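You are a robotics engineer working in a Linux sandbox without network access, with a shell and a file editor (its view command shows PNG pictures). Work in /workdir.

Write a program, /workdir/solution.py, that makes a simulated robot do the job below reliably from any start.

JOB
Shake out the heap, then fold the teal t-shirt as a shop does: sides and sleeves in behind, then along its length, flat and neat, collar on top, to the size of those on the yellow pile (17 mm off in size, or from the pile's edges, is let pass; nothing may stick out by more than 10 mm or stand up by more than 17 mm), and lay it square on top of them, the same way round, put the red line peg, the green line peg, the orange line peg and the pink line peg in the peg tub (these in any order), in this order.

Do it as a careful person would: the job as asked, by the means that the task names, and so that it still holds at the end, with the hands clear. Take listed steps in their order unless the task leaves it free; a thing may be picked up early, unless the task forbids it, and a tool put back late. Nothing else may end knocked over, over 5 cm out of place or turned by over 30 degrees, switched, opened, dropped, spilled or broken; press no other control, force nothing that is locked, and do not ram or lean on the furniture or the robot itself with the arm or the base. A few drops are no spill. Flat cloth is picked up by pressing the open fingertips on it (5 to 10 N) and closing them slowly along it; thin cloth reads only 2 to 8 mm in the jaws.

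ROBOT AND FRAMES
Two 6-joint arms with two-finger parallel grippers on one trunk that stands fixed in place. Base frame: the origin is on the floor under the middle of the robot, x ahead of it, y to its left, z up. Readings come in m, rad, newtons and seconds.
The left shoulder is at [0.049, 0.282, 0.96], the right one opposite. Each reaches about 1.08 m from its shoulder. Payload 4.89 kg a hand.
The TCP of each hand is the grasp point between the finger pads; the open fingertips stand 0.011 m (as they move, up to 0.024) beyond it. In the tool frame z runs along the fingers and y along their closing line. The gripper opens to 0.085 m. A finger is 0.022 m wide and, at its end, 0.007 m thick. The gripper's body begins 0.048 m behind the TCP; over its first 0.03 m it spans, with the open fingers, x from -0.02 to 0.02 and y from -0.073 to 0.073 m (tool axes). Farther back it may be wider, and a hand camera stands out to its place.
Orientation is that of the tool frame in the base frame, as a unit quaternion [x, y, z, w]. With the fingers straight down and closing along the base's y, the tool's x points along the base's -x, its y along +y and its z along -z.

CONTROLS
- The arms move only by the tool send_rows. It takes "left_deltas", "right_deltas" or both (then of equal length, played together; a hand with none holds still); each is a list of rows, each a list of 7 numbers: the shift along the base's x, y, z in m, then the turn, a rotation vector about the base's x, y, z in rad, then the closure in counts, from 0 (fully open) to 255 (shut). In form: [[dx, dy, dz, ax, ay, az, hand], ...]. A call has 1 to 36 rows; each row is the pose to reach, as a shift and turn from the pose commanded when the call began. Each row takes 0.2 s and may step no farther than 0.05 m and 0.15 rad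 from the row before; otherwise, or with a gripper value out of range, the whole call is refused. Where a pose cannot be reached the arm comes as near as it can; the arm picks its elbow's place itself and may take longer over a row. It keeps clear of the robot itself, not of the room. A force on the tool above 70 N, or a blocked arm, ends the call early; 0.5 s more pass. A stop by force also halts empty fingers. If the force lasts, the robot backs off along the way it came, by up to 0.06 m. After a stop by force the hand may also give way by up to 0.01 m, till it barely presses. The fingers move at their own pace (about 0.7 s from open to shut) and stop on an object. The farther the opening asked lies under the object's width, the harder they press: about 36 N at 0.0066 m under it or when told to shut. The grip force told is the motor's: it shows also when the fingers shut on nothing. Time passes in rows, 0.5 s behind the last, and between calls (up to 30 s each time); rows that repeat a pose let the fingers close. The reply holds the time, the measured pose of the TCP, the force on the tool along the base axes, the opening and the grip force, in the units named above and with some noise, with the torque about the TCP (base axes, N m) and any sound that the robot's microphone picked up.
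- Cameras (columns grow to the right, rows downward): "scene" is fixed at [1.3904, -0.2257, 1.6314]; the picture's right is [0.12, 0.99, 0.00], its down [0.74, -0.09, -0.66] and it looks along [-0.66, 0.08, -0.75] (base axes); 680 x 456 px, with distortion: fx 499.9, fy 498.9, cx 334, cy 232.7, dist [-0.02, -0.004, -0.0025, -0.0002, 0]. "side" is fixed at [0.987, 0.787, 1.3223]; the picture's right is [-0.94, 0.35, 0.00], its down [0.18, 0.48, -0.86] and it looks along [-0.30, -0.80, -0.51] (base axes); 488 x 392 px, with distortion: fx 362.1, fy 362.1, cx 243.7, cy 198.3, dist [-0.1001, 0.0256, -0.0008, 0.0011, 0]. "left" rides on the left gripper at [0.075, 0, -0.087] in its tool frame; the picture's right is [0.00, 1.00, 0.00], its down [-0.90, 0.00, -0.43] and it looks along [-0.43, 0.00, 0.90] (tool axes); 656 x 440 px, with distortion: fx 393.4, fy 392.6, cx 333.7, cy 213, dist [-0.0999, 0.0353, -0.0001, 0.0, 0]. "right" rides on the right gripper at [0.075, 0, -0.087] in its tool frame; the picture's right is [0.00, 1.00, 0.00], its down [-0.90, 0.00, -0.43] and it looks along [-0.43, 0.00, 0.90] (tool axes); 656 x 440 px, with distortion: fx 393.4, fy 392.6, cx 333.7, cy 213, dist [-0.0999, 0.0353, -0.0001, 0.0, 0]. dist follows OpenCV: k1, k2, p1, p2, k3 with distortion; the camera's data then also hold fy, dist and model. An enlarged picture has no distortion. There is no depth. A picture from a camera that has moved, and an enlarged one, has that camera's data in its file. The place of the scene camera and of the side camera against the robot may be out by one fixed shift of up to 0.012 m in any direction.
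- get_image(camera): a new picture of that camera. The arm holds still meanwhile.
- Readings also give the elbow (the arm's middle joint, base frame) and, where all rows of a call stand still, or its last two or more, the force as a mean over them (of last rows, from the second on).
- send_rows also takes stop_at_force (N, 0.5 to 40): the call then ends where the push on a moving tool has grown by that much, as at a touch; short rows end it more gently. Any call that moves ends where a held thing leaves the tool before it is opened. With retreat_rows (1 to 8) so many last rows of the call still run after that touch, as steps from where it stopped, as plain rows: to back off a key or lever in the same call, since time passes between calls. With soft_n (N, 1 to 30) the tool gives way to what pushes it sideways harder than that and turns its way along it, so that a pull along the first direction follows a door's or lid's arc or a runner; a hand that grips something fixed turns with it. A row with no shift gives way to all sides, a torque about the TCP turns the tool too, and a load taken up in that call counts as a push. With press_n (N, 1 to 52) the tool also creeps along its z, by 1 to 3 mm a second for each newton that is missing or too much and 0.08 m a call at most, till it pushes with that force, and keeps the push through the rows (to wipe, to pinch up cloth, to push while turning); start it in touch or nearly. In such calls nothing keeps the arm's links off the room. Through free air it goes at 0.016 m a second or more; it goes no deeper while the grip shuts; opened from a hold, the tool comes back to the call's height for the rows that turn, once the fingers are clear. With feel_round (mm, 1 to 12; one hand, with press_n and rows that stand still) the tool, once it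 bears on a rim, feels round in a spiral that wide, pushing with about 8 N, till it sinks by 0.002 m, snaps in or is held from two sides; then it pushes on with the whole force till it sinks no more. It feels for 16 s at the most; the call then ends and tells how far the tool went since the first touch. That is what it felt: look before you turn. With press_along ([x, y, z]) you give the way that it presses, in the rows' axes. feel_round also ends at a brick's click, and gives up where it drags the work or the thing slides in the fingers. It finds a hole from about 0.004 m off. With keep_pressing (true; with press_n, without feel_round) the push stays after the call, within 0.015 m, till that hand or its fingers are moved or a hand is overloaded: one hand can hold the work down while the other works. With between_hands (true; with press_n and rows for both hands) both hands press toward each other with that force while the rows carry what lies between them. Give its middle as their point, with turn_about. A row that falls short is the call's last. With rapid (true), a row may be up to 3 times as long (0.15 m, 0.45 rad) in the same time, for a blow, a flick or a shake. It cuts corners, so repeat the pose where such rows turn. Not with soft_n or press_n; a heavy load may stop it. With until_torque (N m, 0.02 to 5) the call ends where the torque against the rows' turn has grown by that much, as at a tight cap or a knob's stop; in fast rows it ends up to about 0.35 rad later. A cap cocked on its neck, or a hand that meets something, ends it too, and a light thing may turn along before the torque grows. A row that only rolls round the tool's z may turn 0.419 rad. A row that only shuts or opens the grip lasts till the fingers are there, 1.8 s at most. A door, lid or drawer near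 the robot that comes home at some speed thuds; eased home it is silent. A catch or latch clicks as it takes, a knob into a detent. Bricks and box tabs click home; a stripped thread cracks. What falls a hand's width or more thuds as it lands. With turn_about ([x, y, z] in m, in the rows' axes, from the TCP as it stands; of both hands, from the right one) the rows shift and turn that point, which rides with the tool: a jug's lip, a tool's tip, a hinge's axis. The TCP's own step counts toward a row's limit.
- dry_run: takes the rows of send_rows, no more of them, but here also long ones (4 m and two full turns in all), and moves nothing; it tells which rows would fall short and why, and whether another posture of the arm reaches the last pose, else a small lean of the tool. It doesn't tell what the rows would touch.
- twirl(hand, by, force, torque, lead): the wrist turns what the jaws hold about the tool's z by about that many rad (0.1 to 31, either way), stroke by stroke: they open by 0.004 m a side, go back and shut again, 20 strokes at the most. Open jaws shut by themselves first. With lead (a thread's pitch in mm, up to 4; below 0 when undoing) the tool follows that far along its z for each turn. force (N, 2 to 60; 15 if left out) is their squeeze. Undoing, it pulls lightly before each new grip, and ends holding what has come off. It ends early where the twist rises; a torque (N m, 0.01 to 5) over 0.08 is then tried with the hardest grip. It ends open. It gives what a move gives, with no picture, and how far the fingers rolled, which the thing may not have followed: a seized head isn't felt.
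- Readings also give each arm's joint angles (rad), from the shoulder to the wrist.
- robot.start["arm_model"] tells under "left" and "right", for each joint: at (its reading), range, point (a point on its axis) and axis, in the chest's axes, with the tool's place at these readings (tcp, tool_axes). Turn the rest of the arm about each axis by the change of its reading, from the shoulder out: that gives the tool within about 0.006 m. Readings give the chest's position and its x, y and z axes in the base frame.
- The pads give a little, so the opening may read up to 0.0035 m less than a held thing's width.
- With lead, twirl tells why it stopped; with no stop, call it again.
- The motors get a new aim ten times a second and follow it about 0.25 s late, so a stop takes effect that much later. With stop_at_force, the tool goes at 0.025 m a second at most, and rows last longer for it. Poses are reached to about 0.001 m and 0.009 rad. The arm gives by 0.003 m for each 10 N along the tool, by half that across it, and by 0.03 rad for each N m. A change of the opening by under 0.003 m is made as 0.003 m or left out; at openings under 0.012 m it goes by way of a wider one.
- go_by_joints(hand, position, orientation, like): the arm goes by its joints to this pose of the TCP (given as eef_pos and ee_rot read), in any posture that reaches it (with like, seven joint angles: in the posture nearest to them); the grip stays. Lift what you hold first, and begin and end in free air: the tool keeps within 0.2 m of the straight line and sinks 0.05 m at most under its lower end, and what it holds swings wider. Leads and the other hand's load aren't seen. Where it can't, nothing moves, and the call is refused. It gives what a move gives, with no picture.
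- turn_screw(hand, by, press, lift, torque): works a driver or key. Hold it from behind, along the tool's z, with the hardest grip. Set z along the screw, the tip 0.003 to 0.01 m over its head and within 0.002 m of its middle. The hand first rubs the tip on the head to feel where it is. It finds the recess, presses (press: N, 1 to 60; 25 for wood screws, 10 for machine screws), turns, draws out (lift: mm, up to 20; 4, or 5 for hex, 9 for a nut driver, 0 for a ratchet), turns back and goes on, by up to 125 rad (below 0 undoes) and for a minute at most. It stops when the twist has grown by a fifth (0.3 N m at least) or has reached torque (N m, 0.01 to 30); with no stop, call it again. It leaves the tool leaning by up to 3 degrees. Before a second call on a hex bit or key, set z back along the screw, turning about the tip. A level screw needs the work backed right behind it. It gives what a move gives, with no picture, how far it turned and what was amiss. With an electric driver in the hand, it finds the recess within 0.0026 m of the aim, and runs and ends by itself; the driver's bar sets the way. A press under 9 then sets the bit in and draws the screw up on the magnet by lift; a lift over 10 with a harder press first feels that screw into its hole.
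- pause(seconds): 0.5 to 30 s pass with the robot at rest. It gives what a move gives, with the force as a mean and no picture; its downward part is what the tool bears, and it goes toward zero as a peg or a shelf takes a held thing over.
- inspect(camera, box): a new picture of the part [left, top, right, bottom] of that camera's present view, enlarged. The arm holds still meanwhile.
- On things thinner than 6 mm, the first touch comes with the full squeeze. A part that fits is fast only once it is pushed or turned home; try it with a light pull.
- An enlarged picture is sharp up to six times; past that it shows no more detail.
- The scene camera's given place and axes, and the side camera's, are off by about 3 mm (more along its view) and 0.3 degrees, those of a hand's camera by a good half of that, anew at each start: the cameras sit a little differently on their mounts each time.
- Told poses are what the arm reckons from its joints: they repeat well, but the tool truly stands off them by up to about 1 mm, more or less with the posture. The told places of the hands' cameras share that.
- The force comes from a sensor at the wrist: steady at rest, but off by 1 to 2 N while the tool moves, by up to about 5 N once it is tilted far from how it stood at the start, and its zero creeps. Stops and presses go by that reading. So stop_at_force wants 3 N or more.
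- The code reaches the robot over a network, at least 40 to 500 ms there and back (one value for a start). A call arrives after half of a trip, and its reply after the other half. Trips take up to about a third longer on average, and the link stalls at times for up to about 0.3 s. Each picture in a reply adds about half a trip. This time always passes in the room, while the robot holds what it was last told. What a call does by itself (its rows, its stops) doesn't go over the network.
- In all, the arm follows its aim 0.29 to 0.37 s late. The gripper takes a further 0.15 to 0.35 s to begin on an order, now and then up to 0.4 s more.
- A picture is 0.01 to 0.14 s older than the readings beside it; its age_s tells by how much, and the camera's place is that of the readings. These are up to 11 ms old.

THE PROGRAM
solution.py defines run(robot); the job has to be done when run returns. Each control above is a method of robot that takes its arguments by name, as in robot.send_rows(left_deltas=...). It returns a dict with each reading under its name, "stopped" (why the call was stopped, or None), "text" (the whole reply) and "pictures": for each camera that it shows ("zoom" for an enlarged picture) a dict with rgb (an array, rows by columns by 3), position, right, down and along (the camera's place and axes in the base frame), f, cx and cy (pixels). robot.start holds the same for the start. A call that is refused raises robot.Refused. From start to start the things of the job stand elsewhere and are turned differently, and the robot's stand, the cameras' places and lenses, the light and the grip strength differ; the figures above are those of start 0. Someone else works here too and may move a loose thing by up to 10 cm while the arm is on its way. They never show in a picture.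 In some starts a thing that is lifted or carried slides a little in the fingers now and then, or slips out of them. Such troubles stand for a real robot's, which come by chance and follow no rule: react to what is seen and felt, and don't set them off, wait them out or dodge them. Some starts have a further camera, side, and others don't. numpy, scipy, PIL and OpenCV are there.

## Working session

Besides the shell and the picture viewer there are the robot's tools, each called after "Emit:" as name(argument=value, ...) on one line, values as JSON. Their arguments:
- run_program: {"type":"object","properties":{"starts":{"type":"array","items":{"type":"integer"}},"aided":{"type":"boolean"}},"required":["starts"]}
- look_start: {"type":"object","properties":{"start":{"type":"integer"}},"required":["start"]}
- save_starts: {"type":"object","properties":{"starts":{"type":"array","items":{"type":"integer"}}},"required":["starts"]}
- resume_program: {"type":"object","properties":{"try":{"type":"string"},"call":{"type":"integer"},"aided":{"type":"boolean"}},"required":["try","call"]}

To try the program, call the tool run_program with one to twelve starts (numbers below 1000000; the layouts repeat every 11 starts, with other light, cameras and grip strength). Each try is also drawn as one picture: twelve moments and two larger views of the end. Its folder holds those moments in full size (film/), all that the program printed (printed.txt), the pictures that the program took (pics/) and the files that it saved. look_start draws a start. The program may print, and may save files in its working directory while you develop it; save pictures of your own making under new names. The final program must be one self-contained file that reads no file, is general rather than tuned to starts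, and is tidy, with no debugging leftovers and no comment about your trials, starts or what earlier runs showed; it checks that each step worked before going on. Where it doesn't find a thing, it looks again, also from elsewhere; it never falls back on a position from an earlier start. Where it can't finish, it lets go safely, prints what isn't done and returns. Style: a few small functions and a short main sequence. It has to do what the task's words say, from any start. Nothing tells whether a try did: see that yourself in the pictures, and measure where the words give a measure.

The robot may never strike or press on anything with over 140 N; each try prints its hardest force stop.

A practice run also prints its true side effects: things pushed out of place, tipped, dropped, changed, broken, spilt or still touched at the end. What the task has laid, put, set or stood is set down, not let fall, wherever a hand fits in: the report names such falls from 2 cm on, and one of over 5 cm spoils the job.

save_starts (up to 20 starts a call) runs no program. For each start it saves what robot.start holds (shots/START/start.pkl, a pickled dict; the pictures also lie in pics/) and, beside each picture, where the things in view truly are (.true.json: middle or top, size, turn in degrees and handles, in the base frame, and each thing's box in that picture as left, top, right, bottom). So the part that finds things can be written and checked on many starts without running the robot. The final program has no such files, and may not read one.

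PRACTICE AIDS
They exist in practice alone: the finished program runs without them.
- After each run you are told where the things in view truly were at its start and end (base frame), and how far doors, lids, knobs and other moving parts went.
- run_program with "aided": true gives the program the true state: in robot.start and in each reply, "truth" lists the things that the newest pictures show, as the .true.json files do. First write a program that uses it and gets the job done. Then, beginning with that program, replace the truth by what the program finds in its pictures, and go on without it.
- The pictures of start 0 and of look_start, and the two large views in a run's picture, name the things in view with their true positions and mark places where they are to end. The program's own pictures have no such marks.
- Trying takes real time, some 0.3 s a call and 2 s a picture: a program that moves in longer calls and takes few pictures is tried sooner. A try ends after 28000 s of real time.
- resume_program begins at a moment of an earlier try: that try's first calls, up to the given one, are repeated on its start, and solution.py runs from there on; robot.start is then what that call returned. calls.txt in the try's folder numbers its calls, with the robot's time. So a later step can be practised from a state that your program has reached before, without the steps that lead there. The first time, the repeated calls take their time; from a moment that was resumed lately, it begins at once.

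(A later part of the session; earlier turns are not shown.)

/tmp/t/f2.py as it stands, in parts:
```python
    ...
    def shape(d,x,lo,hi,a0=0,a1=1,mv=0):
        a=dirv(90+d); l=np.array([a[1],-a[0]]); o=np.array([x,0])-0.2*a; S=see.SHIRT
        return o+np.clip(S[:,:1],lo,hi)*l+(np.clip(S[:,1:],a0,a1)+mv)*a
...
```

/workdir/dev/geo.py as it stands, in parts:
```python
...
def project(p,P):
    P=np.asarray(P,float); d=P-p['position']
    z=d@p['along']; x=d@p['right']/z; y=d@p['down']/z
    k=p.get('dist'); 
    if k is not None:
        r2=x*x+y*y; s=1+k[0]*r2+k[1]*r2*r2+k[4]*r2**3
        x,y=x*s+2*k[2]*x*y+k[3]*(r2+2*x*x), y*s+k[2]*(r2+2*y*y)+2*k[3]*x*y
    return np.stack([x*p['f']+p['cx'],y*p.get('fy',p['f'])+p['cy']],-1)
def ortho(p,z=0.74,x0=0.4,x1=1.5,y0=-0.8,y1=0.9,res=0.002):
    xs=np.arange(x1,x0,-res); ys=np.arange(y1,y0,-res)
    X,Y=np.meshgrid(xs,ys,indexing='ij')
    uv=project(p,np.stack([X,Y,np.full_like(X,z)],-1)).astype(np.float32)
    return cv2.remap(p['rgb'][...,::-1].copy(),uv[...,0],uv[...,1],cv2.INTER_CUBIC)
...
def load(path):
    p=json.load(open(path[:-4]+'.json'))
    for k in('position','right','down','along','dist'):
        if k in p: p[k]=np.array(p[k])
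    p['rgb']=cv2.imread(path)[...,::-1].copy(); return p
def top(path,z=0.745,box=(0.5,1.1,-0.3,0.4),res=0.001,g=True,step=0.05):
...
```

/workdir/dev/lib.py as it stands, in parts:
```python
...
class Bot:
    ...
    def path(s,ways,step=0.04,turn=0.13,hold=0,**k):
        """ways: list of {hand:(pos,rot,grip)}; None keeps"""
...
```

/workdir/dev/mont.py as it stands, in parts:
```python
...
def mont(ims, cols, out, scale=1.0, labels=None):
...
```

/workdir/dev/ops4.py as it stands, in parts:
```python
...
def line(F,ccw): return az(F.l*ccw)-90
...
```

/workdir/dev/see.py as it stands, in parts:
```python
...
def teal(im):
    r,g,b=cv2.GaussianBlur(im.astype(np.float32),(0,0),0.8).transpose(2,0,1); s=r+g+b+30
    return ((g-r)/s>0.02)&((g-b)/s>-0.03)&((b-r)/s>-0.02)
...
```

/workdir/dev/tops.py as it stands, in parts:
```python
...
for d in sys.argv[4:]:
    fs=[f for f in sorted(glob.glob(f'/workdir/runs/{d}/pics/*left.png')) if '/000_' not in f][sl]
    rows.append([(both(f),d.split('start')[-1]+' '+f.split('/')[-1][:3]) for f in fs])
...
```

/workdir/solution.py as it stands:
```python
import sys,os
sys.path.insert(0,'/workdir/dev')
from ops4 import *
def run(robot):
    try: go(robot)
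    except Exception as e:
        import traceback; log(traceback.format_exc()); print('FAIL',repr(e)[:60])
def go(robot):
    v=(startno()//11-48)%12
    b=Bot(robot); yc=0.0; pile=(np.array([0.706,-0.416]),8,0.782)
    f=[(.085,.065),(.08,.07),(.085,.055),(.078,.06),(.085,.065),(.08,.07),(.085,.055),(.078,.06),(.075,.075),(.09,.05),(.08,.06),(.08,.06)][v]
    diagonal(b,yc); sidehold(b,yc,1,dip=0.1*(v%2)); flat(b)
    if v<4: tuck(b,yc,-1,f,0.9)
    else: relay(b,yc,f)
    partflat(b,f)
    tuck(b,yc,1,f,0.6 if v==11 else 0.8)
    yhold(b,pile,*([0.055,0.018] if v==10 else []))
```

View /workdir/v/a.png

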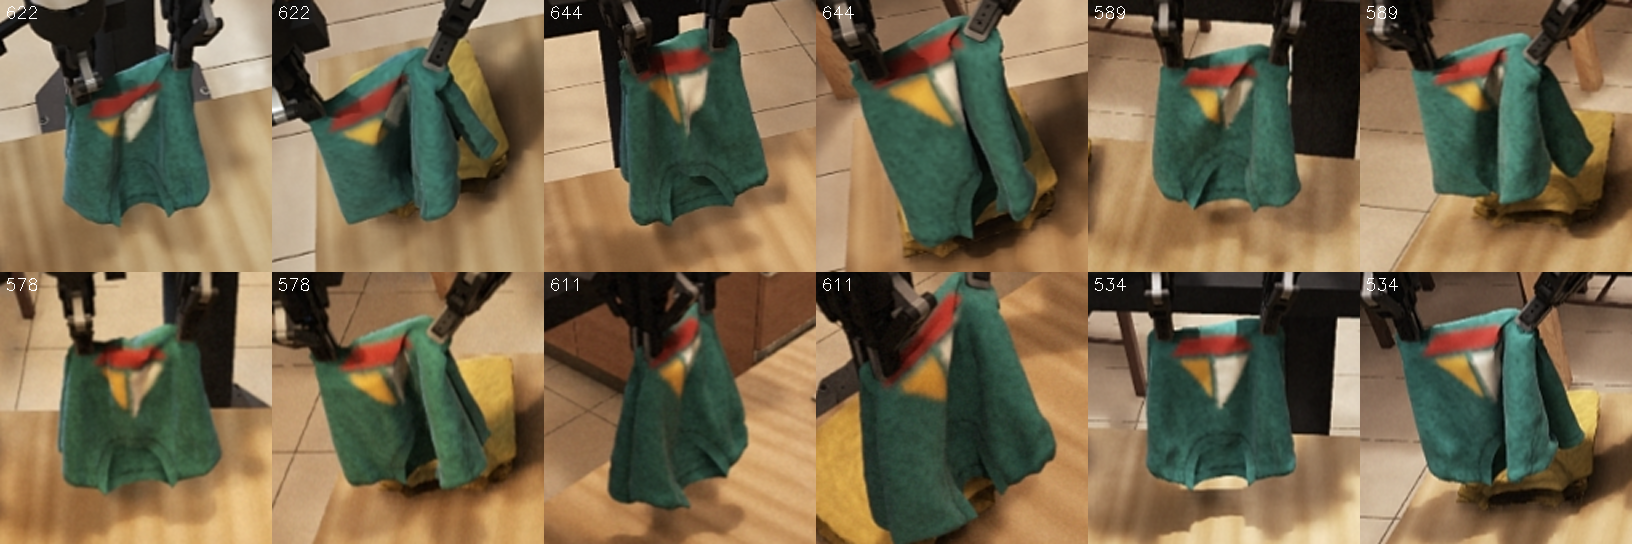

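```bash
cd /workdir; grep -h 'stop=[^N]' runs/*/log.txt | sed -E 's/.*stop=//' | sort | uniq -c; ls shots/3 shots/3/pics; python3 - <<'E'
import json,glob
d=json.load(open(glob.glob('/workdir/shots/3/pics/*scene.true.json')[0]))
print(json.dumps(d)[:3500])
E
python3 - <<'E'
import sys,glob; sys.path.insert(0,'/workdir/dev')
from geo import *; from mont import *
A=[]
for n in range(11):
    f=glob.glob(f'/workdir/shots/{n}/pics/*scene.png')[0]
    A.append(top(f,0.75,(0.5,1.15,-0.7,0.7),0.0025,True,0.1))
mont(A,3,'/workdir/v/a.png',1,list(range(11)))
E
```

```text
      1 stopped in row 1 (left hand): the arm was blocked (arm near 
      1 stopped in row 1 (left hand): the arm was blocked (hand on t
      1 stopped in row 10 (left hand): the force on the tool passed 
      2 stopped in row 10 (right hand): the force on the tool passed
      2 stopped in row 11 (left hand): the force on the tool passed 
      2 stopped in row 11 (right hand): the force on the tool passed
      2 stopped in row 12 (left hand): the force on the tool passed 
      1 stopped in row 17 (left hand): the held thing left the tool;
      1 stopped in row 18 (left hand): the arm was blocked (hand on 
      1 stopped in row 2 (left hand): the arm was blocked (arm near 
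      1 stopped in row 21 (right hand): the force on the tool passed
      3 stopped in row 4 (left hand): the force on the tool changed 
      1 stopped in row 4 (left hand): the force on the tool passed i
      2 stopped in row 4 (left hand): the held thing left the tool; 
      2 stopped in row 4 (right hand): the held thing left the tool;
      2 stopped in row 5 (left hand): the force on the tool changed 
      1 stopped in row 5 (left hand): the force on the tool passed i
      1 stopped in row 5 (left hand): the held thing left the tool; 
      1 stopped in row 6 (left hand): the held thing left the tool; 
shots/3:
pics
start.pkl

shots/3/pics:
000_left.json
000_left.png
000_left.true.json
000_right.json
000_right.png
000_right.true.json
000_scene.json
000_scene.png
000_scene.true.json
000_side.json
000_side.png
000_side.true.json
{"time_s": 0.0, "things": [{"name": "teal t-shirt", "centre": [0.959, -0.361, 0.772], "corners": [[0.977, -0.254, 0.742], [0.881, -0.455, 0.743], [0.935, -0.472, 0.744], [1.061, -0.285, 0.748]], "top_z": 0.851, "own_corners": [[0.984, -0.437, 0.741], [0.957, -0.369, 0.741], [1.042, -0.289, 0.741], [0.899, -0.434, 0.741]], "lies_open": 0.2, "neck": [0.96, -0.275, 0.745], "box": [145, 349, 298, 468]}, {"name": "red line peg", "centre": [0.793, 0.418, 0.756], "size": [0.022, 0.06, 0.016], "yaw": -10.0, "tilt": 0, "foot_top_z": [0.748, 0.764], "box": [517, 223, 545, 237]}, {"name": "tub", "top": [0.908, 0.378, 0.752], "size": [0.124, 0.104], "yaw": -90.0}, {"name": "green line peg", "centre": [0.798, 0.191, 0.748], "size": [0.022, 0.06, 0.016], "yaw": 156.0, "tilt": 0, "foot_top_z": [0.74, 0.756], "box": [437, 255, 467, 267]}, {"name": "orange line peg", "centre": [0.734, 0.474, 0.753], "size": [0.022, 0.06, 0.016], "yaw": 23.0, "tilt": 10,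 "foot_top_z": [0.74, 0.767], "box": [522, 206, 539, 220]}, {"name": "pink line peg", "centre": [0.722, 0.289, 0.754], "size": [0.022, 0.06, 0.016], "yaw": -2.0, "tilt": 12, "foot_top_z": [0.74, 0.769], "box": [454, 219, 480, 238]}, {"name": "folded yellow t-shirt", "centre": [0.726, -0.279, 0.771], "size": [0.189, 0.229, 0.021], "yaw": -103.0, "tilt": 0, "foot_top_z": [0.761, 0.781], "box": [180, 258, 283, 346]}, {"name": "folded yellow t-shirt", "centre": [0.731, -0.286, 0.75], "size": [0.189, 0.229, 0.021], "yaw": -106.0, "tilt": 0, "foot_top_z": [0.74, 0.761], "box": [177, 316, 280, 357]}]}
```

View /workdir/v/a.png

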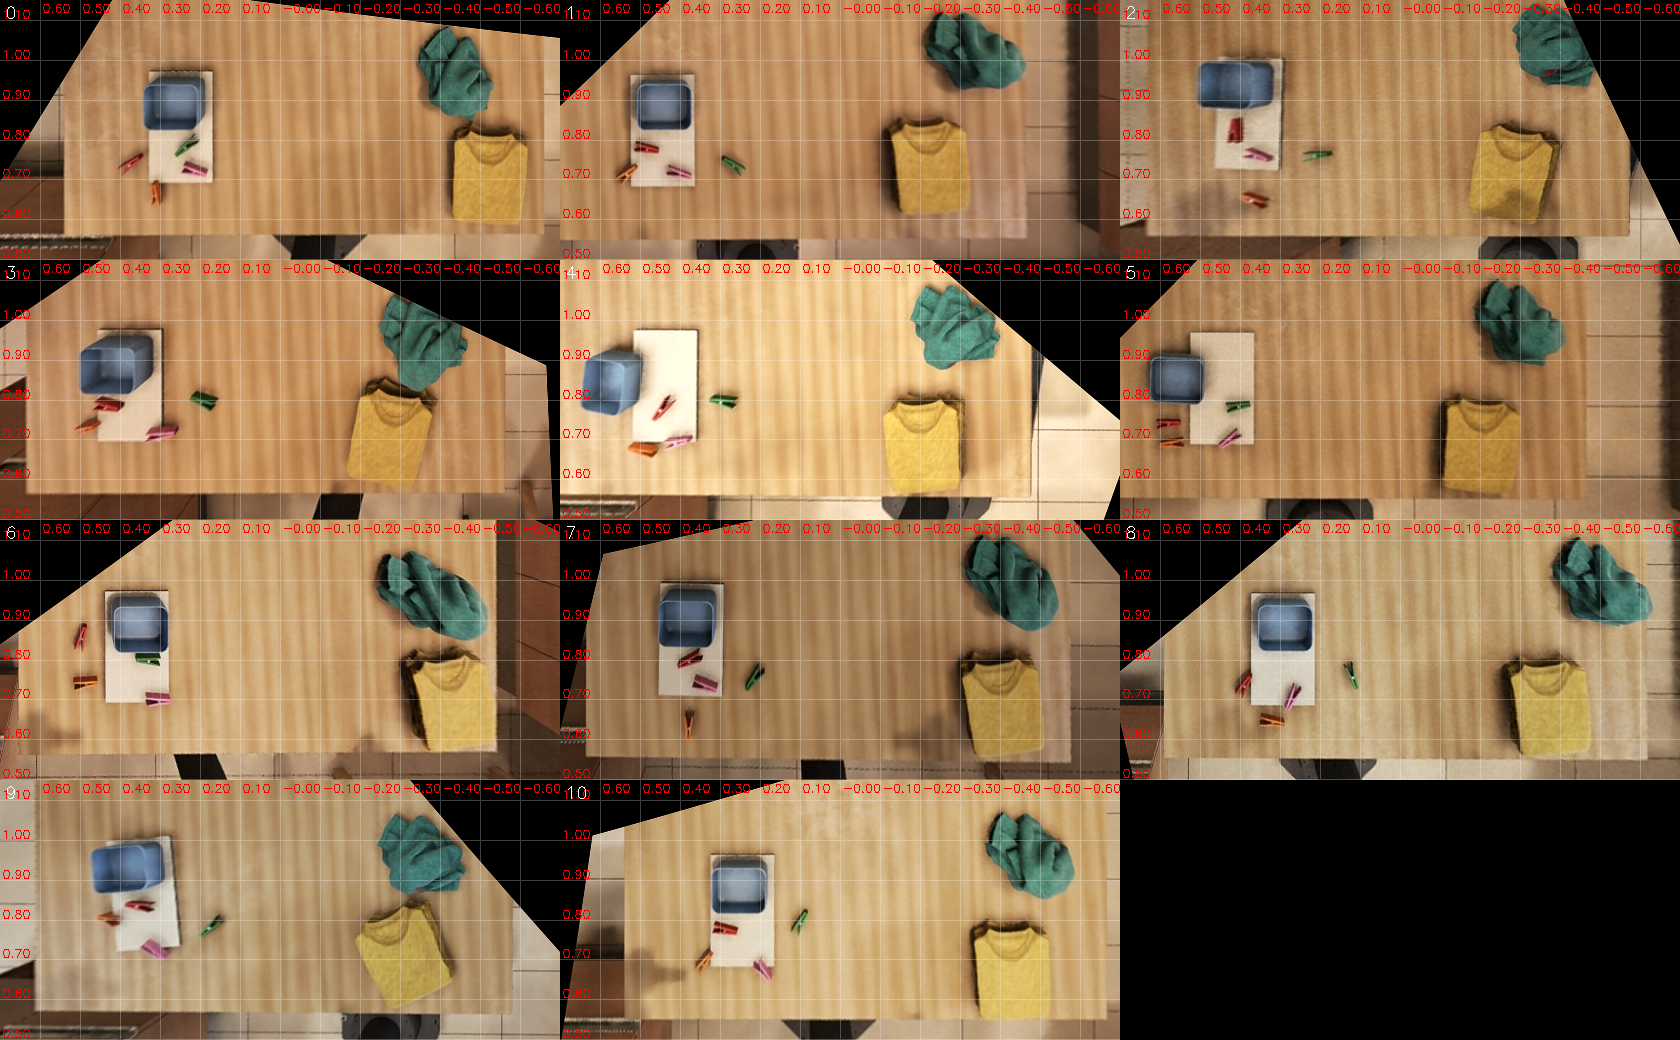

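```bash
cd /workdir; rm -f v/a.png; python3 - <<'E'
import sys,glob,ast; sys.path.insert(0,'/workdir/dev')
from geo import *; from mont import *
A=[];L=[]
def truth(d,cam,i):
    l=[x for x in open(d+'/log.txt') if x.startswith('pic '+cam)][i]; return ast.literal_eval(l.split(' ',2)[2])
box=(0.55,1.05,-0.3,0.3); res=0.002
def mark(im,S):
    for k,c in enumerate(S['own_corners']):
        p=(int((box[3]-c[1])/res),int((box[1]-c[0])/res)); cv2.circle(im,p,2,(0,0,255),-1); cv2.putText(im,str(k),p,0,0.5,(255,255,255),1)
    c=S['neck']; cv2.circle(im,(int((box[3]-c[1])/res),int((box[1]-c[0])/res)),2,(255,0,255),-1)
    return im
D=sorted(glob.glob('/workdir/runs/011*'))
for d in D[:6]:
    f=sorted(glob.glob(d+'/pics/*scene.png'))[1]; A.append(mark(top(f,0.745,box,res,False),truth(d,'scene',0))); L.append(d[-3:])
for d in D+sorted(glob.glob('/workdir/runs/010*'))[:6]:
    l=sorted(glob.glob(d+'/pics/*left.png'))[1]; r=sorted(glob.glob(d+'/pics/*right.png'))[1]
    a=top(l,0.745,box,res,False); b=top(r,0.745,box,res,False); a[:,150:]=b[:,150:]
    A.append(mark(a,truth(d,'left',0))); L.append(d[-3:])
mont(A,6,'/workdir/v/a.png',1,L)
E
```

```text
(no output)
```

View /workdir/v/a.png

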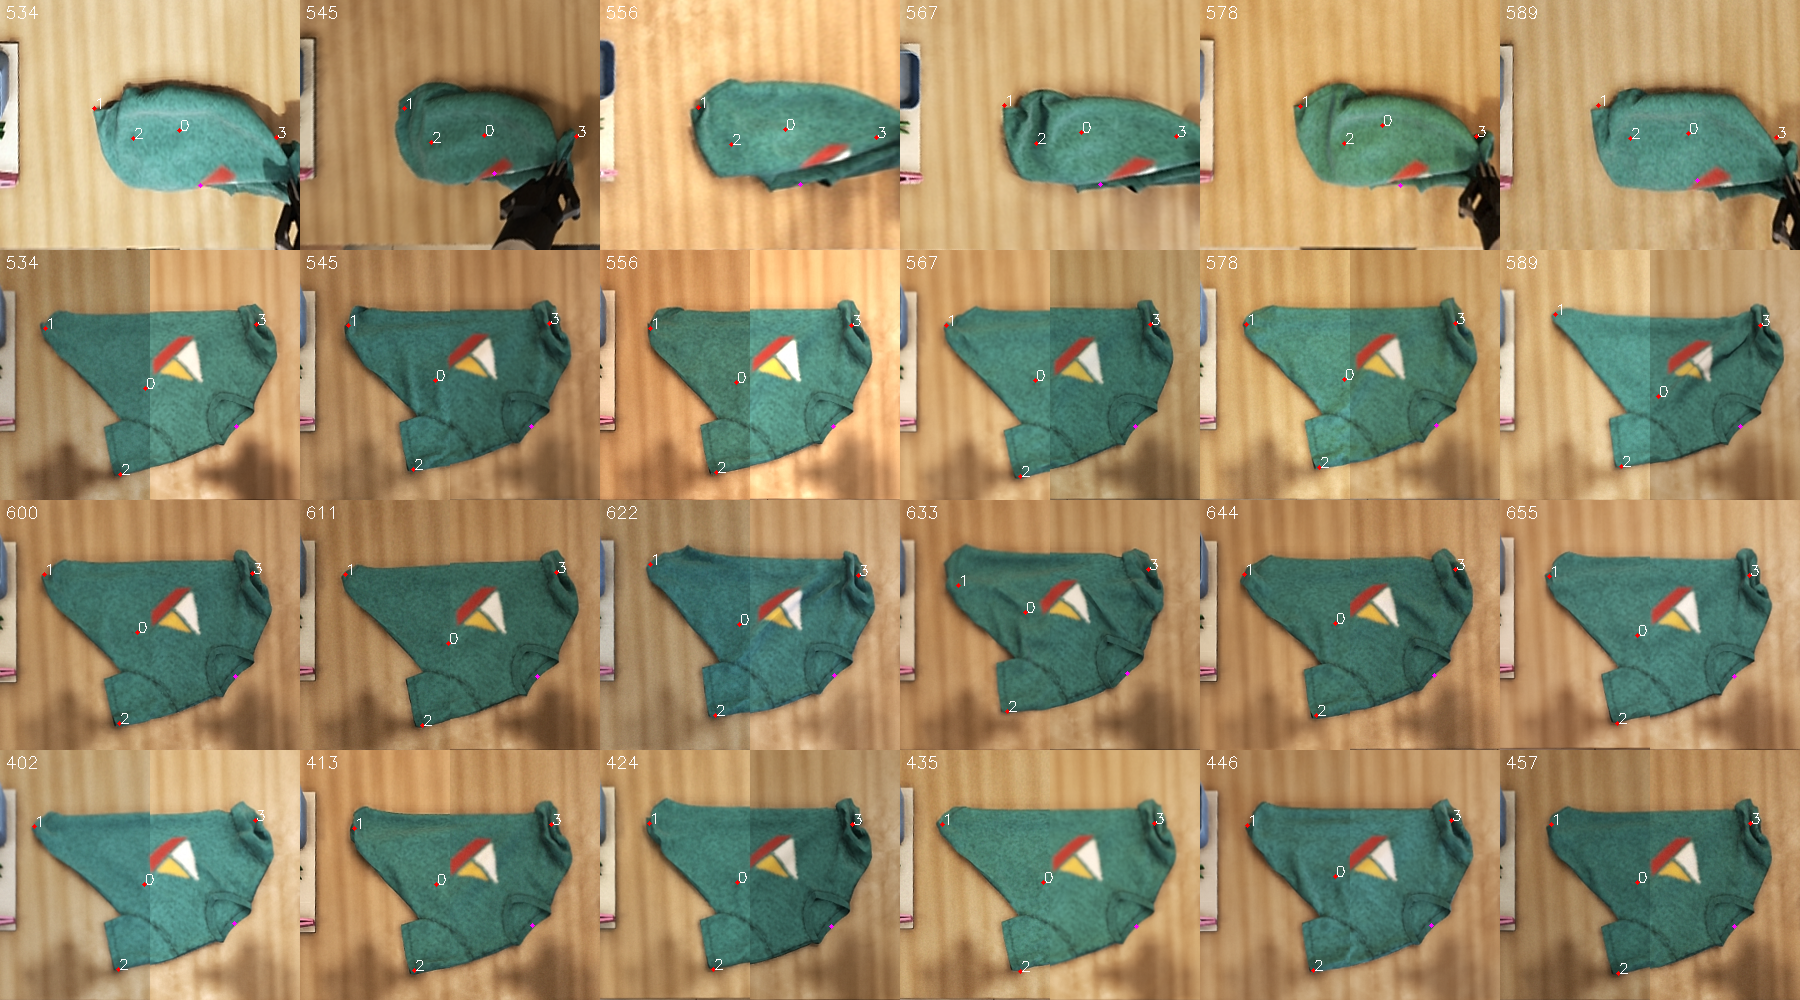

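```bash
cd /workdir; cat > dev/stereo.py <<'E'
import sys,glob; sys.path.insert(0,'/workdir/dev')
from geo import *; from mont import *
import see
from scipy.ndimage import median_filter
def heights(a,b,box,zs,res=0.0015,s=5):
    G=lambda im,s:cv2.GaussianBlur(im,(0,0),s); S=[]
    for z in zs:
        u,v=[np.log(ortho(p,z,*box,res).astype(np.float32).sum(2)+20) for p in(a,b)]
        u,v=[G(w,0.8)-G(w,3) for w in(u,v)]; u,v=[w/np.sqrt(G(w*w,3)+1e-5) for w in(u,v)]
        S.append(G(u*v,s))
    S=np.array(S); return median_filter(zs[S.argmax(0)],5),S.max(0)
def show(a,b,box,z0,top=0.05,res=0.0015):
    H,q=heights(a,b,box,np.arange(z0,z0+top+0.012,0.0015),res); im=ortho(a,z0+0.015,*box,res)
    m=see.teal(im[...,::-1]).astype(np.uint8); c=max(cv2.findContours(m,0,1)[0],key=cv2.contourArea); m=cv2.drawContours(m*0,[c],0,1,-1)
    V=cv2.applyColorMap(np.clip((H-z0)/top*255,0,255).astype(np.uint8),cv2.COLORMAP_TURBO); V[m==0]=0
    k=cv2.erode(m,np.ones((11,11),np.uint8))>0
    return im,V,np.percentile((H[k]-z0)*1e3,[10,50,90,98]).round(),q[k].mean().round(2)
if __name__=='__main__':
    A=[];L=[]
    for d in sys.argv[2:]:
        i=int(sys.argv[1]); l=sorted(glob.glob(f'/workdir/runs/{d}/pics/*left.png'))[i]; r=sorted(glob.glob(f'/workdir/runs/{d}/pics/*right.png'))[i]
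        im,V,p,q=show(load(l),load(r),(0.58,0.9,-0.27,0.27),0.74,0.04); print(d,p,q); A.append(np.vstack([im,V])); L.append(d[-3:])
    mont(A,4,'/workdir/v/a.png',1,L)
E
rm -f v/a.png; python3 dev/stereo.py 4 011_start{534,556,578,589,611,622,644,600}
```

```text
011_start534 [ 9. 13. 25. 31.] 0.59
011_start556 [ 1. 13. 33. 51.] 0.34
011_start578 [10. 16. 25. 31.] 0.67
011_start589 [ 0.  7. 16. 21.] 0.65
011_start611 [ 0.  9. 21. 37.] 0.41
011_start622 [ 6. 12. 25. 34.] 0.47
011_start644 [19. 27. 42. 45.] 0.38
011_start600 [10. 16. 36. 39.] 0.59
```

View /workdir/v/a.png

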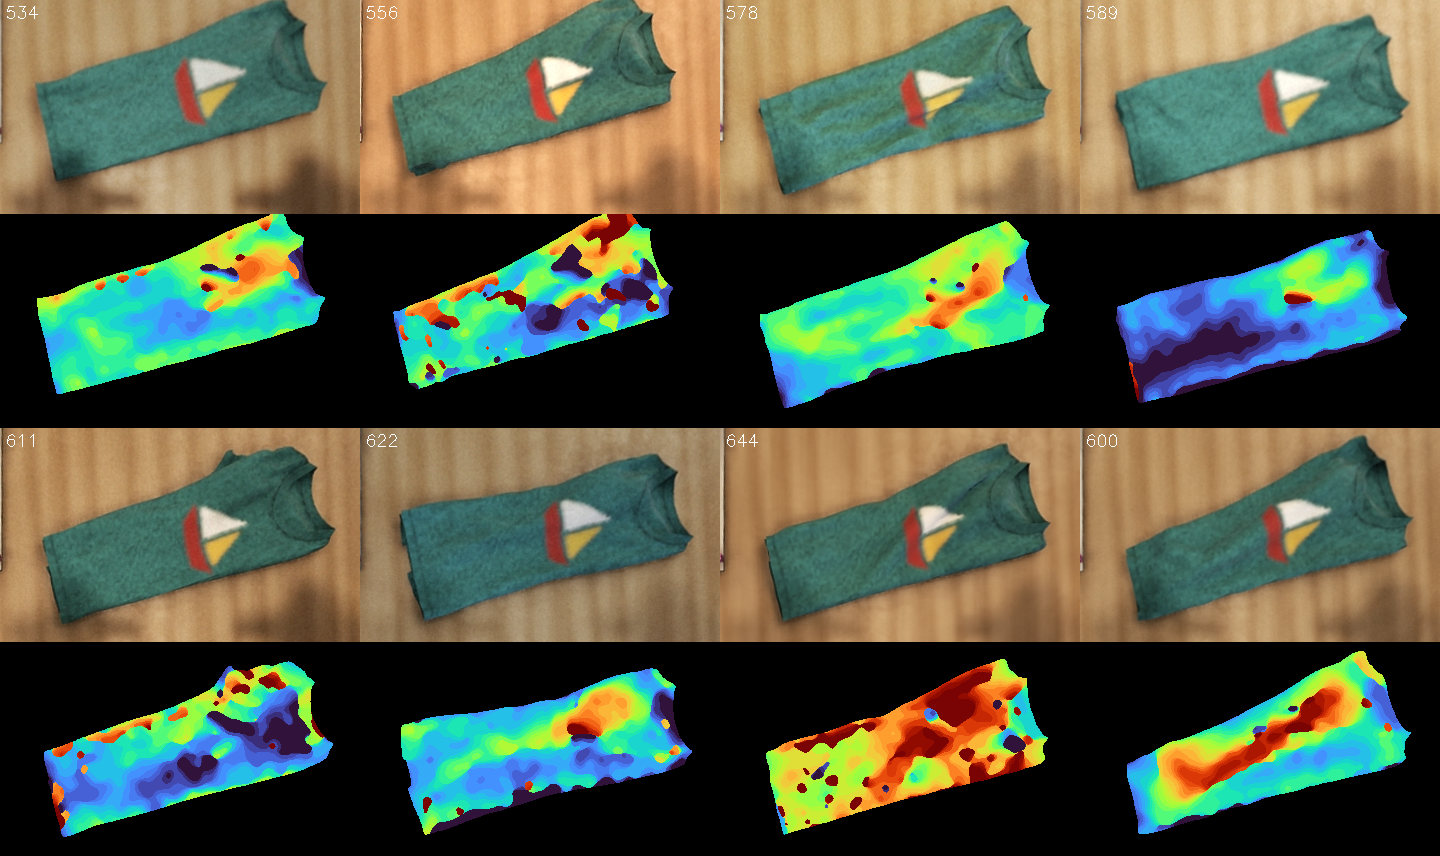

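```bash
cd /workdir
rm -f v/a.png; python3 - <<'E'
import sys,glob,json; sys.path.insert(0,'/workdir/dev')
from geo import *; from mont import *
import see
W=np.full((2,700,800,3),255,np.uint8)
col={'red':(0,0,255),'green':(0,160,0),'orange':(0,128,255),'pink':(255,0,255),'folded':(0,200,200),'tub':(255,0,0),'teal':(140,140,0),'table':(90,90,90),'cream':(0,0,0)}
def ch(c): c=np.log(c+8.0); return np.stack([c[...,0]-c[...,1],c[...,2]-c[...,1]],-1)
for f in sorted(glob.glob('shots/*/pics/000_*.png')):
    if 'side' in f: continue
    p=load(f); th=json.load(open(f[:-4]+'.true.json'))['things']; im=cv2.GaussianBlur(p['rgb'],(0,0),0.7)
    def samp(P):
        uv=project(p,P).round().astype(int); ok=(uv[:,0]>0)&(uv[:,0]<im.shape[1])&(uv[:,1]>0)&(uv[:,1]<im.shape[0]*(1 if 'scene' in f else 0.68)); return im[uv[ok,1],uv[ok,0]].astype(float)
    rng=np.random.default_rng(0); tab=samp(np.c_[rng.uniform(0.6,0.85,300),rng.uniform(-0.05,0.1,300),np.full(300,0.74)])
    if len(tab)<30: continue
    ref=np.median(ch(tab),0); S=[('table',tab[:25])]
    for t in th:
        n=t['name'].split()[0]; c=np.array(t.get('centre',t.get('top')))
        if 'peg' in t['name']:
            a=np.radians(t['yaw']+90); P=c+np.outer(np.linspace(-0.025,-0.01,4),[np.cos(a),np.sin(a),0]); P=np.vstack([P,2*c-P])+[0,0,0.004]
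        elif n in('folded','tub','teal'): P=c+np.c_[rng.uniform(-1,1,(10,2))*(0.06 if n=='folded' else 0.03),np.full(10,0.01)]
        else: continue
        S.append((n,samp(P)))
    for n,s in S:
        for k,v in enumerate((ch(s),ch(s)-ref)):
            for a,b in v: cv2.circle(W[k],(int(400+a*200),int(300-b*200)),1,col[n],-1)
for w in W:
    for a in np.arange(-2,2.1,0.5):
        cv2.line(w,(int(400+a*200),0),(int(400+a*200),700),(200,200,200)); cv2.line(w,(0,int(300-a*200)),(800,int(300-a*200)),(200,200,200)); cv2.putText(w,str(a),(int(400+a*200),12),0,0.4,0); cv2.putText(w,str(a),(0,int(300-a*200)),0,0.4,0)
cv2.imwrite('v/a.png',np.hstack(W))
E
```

```text
Traceback (most recent call last):
  File "<stdin>", line 24, in <module>
KeyError: 'peg'
```

View /workdir/v/a.png

```text
The path /workdir/v/a.png does not exist. Please provide a valid path.
```

```bash
cd /workdir; python3 - <<'E'
import json,glob
S=set()
for f in sorted(glob.glob('shots/*/pics/000_scene.true.json')):
    for t in json.load(open(f))['things']:
        if t['name'] not in S: S.add(t['name']); print(f[6:8],t)
E
cat > /tmp/t/col.py <<'E'
import sys,glob,json; sys.path.insert(0,'/workdir/dev')
from geo import *; from mont import *
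W=np.full((2,700,800,3),255,np.uint8)
col={'red':(0,0,255),'green':(0,160,0),'orange':(0,128,255),'pink':(255,0,255),'folded':(0,200,200),'tub':(255,0,0),'teal':(140,140,0),'table':(90,90,90),'cream':(0,0,0)}
def ch(c): c=np.log(c+8.0); return np.stack([c[...,0]-c[...,1],c[...,2]-c[...,1]],-1)
for f in sorted(glob.glob('shots/*/pics/000_*.png')):
    if 'side' in f: continue
    p=load(f); th=json.load(open(f[:-4]+'.true.json'))['things']; im=cv2.GaussianBlur(p['rgb'],(0,0),0.7)
    def samp(P):
        uv=project(p,P).round().astype(int); ok=(uv[:,0]>0)&(uv[:,0]<im.shape[1])&(uv[:,1]>0)&(uv[:,1]<im.shape[0]*(1 if 'scene' in f else 0.68)); return im[uv[ok,1],uv[ok,0]].astype(float)
    rng=np.random.default_rng(0); tab=samp(np.c_[rng.uniform(0.6,0.85,300),rng.uniform(-0.05,0.1,300),np.full(300,0.74)])
    if len(tab)<30: continue
    ref=np.median(ch(tab),0); S=[('table',tab[:25])]
    for t in th:
        n=t['name'].split()[0]; c=np.array(t.get('centre',t.get('top')))
        if 'line peg' in t['name']:
            if 'scene' in f: continue
            a=np.radians(t['yaw']+90); P=c+np.outer(np.linspace(-0.025,-0.01,4),[np.cos(a),np.sin(a),0]); P=np.vstack([P,2*c-P])+[0,0,0.004]
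        elif n in('folded','tub','teal'): P=c+np.c_[rng.uniform(-1,1,(10,2))*(0.06 if n=='folded' else 0.03),np.full(10,0.01)]
        else: continue
        S.append((n,samp(P)))
    for n,s in S:
        for k,v in enumerate((ch(s),ch(s)-ref)):
            for a,b in v: cv2.circle(W[k],(int(400+a*200),int(300-b*200)),1,col[n],-1)
for w in W:
    for a in np.arange(-2,2.1,0.5):
        cv2.line(w,(int(400+a*200),0),(int(400+a*200),700),(200,200,200)); cv2.line(w,(0,int(300-a*200)),(800,int(300-a*200)),(200,200,200)); cv2.putText(w,str(a),(int(400+a*200),12),0,0.4,0); cv2.putText(w,str(a),(0,int(300-a*200)),0,0.4,0)
cv2.imwrite('v/a.png',np.hstack(W))
E
python3 /tmp/t/col.py
```

```text
0/ {'name': 'teal t-shirt', 'centre': [0.958, -0.439, 0.772], 'corners': [[1.026, -0.355, 0.742], [0.849, -0.47, 0.745], [0.882, -0.522, 0.744], [1.084, -0.424, 0.748]], 'top_z': 0.851, 'own_corners': [[0.941, -0.516, 0.741], [0.953, -0.444, 0.741], [1.066, -0.417, 0.741], [0.87, -0.471, 0.741]], 'lies_open': 0.21, 'neck': [1.002, -0.364, 0.745], 'box': [141, 337, 244, 456]}
0/ {'name': 'red line peg', 'centre': [0.74, 0.374, 0.748], 'size': [0.022, 0.06, 0.016], 'yaw': 36.0, 'tilt': 0, 'foot_top_z': [0.74, 0.756], 'box': [549, 243, 572, 265]}
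0/ {'name': 'tub', 'top': [0.905, 0.25, 0.752], 'size': [0.124, 0.104], 'yaw': -90.0}
0/ {'name': 'green line peg', 'centre': [0.788, 0.231, 0.756], 'size': [0.022, 0.06, 0.016], 'yaw': -141.0, 'tilt': 0, 'foot_top_z': [0.748, 0.764], 'box': [496, 265, 518, 289]}
0/ {'name': 'orange line peg', 'centre': [0.669, 0.309, 0.753], 'size': [0.022, 0.06, 0.016], 'yaw': 90.0, 'tilt': 9, 'foot_top_z': [0.74, 0.765], 'box': [512, 223, 530, 244]}
0/ {'name': 'pink line peg', 'centre': [0.728, 0.21, 0.756], 'size': [0.022, 0.06, 0.016], 'yaw': -15.0, 'tilt': 0, 'foot_top_z': [0.748, 0.764], 'box': [476, 251, 505, 263]}
0/ {'name': 'cream laundry board', 'centre': [0.83, 0.25, 0.744], 'size': [0.16, 0.28, 0.008], 'yaw': -90.0, 'tilt': 0, 'foot_top_z': [0.74, 0.748], 'box': [466, 241, 587, 357]}
1/ {'name': 'folded yellow t-shirt', 'centre': [0.746, -0.199, 0.771], 'size': [0.189, 0.229, 0.021], 'yaw': -87.0, 'tilt': 0, 'foot_top_z': [0.761, 0.781], 'box': [226, 145, 313, 208]}
10 {'name': 'peg tub', 'centre': [0.905, 0.25, 0.77], 'size': [0.13, 0.11, 0.045], 'yaw': -90.0, 'tilt': 0, 'foot_top_z': [0.748, 0.793], 'box': [447, 309, 520, 378]}
```

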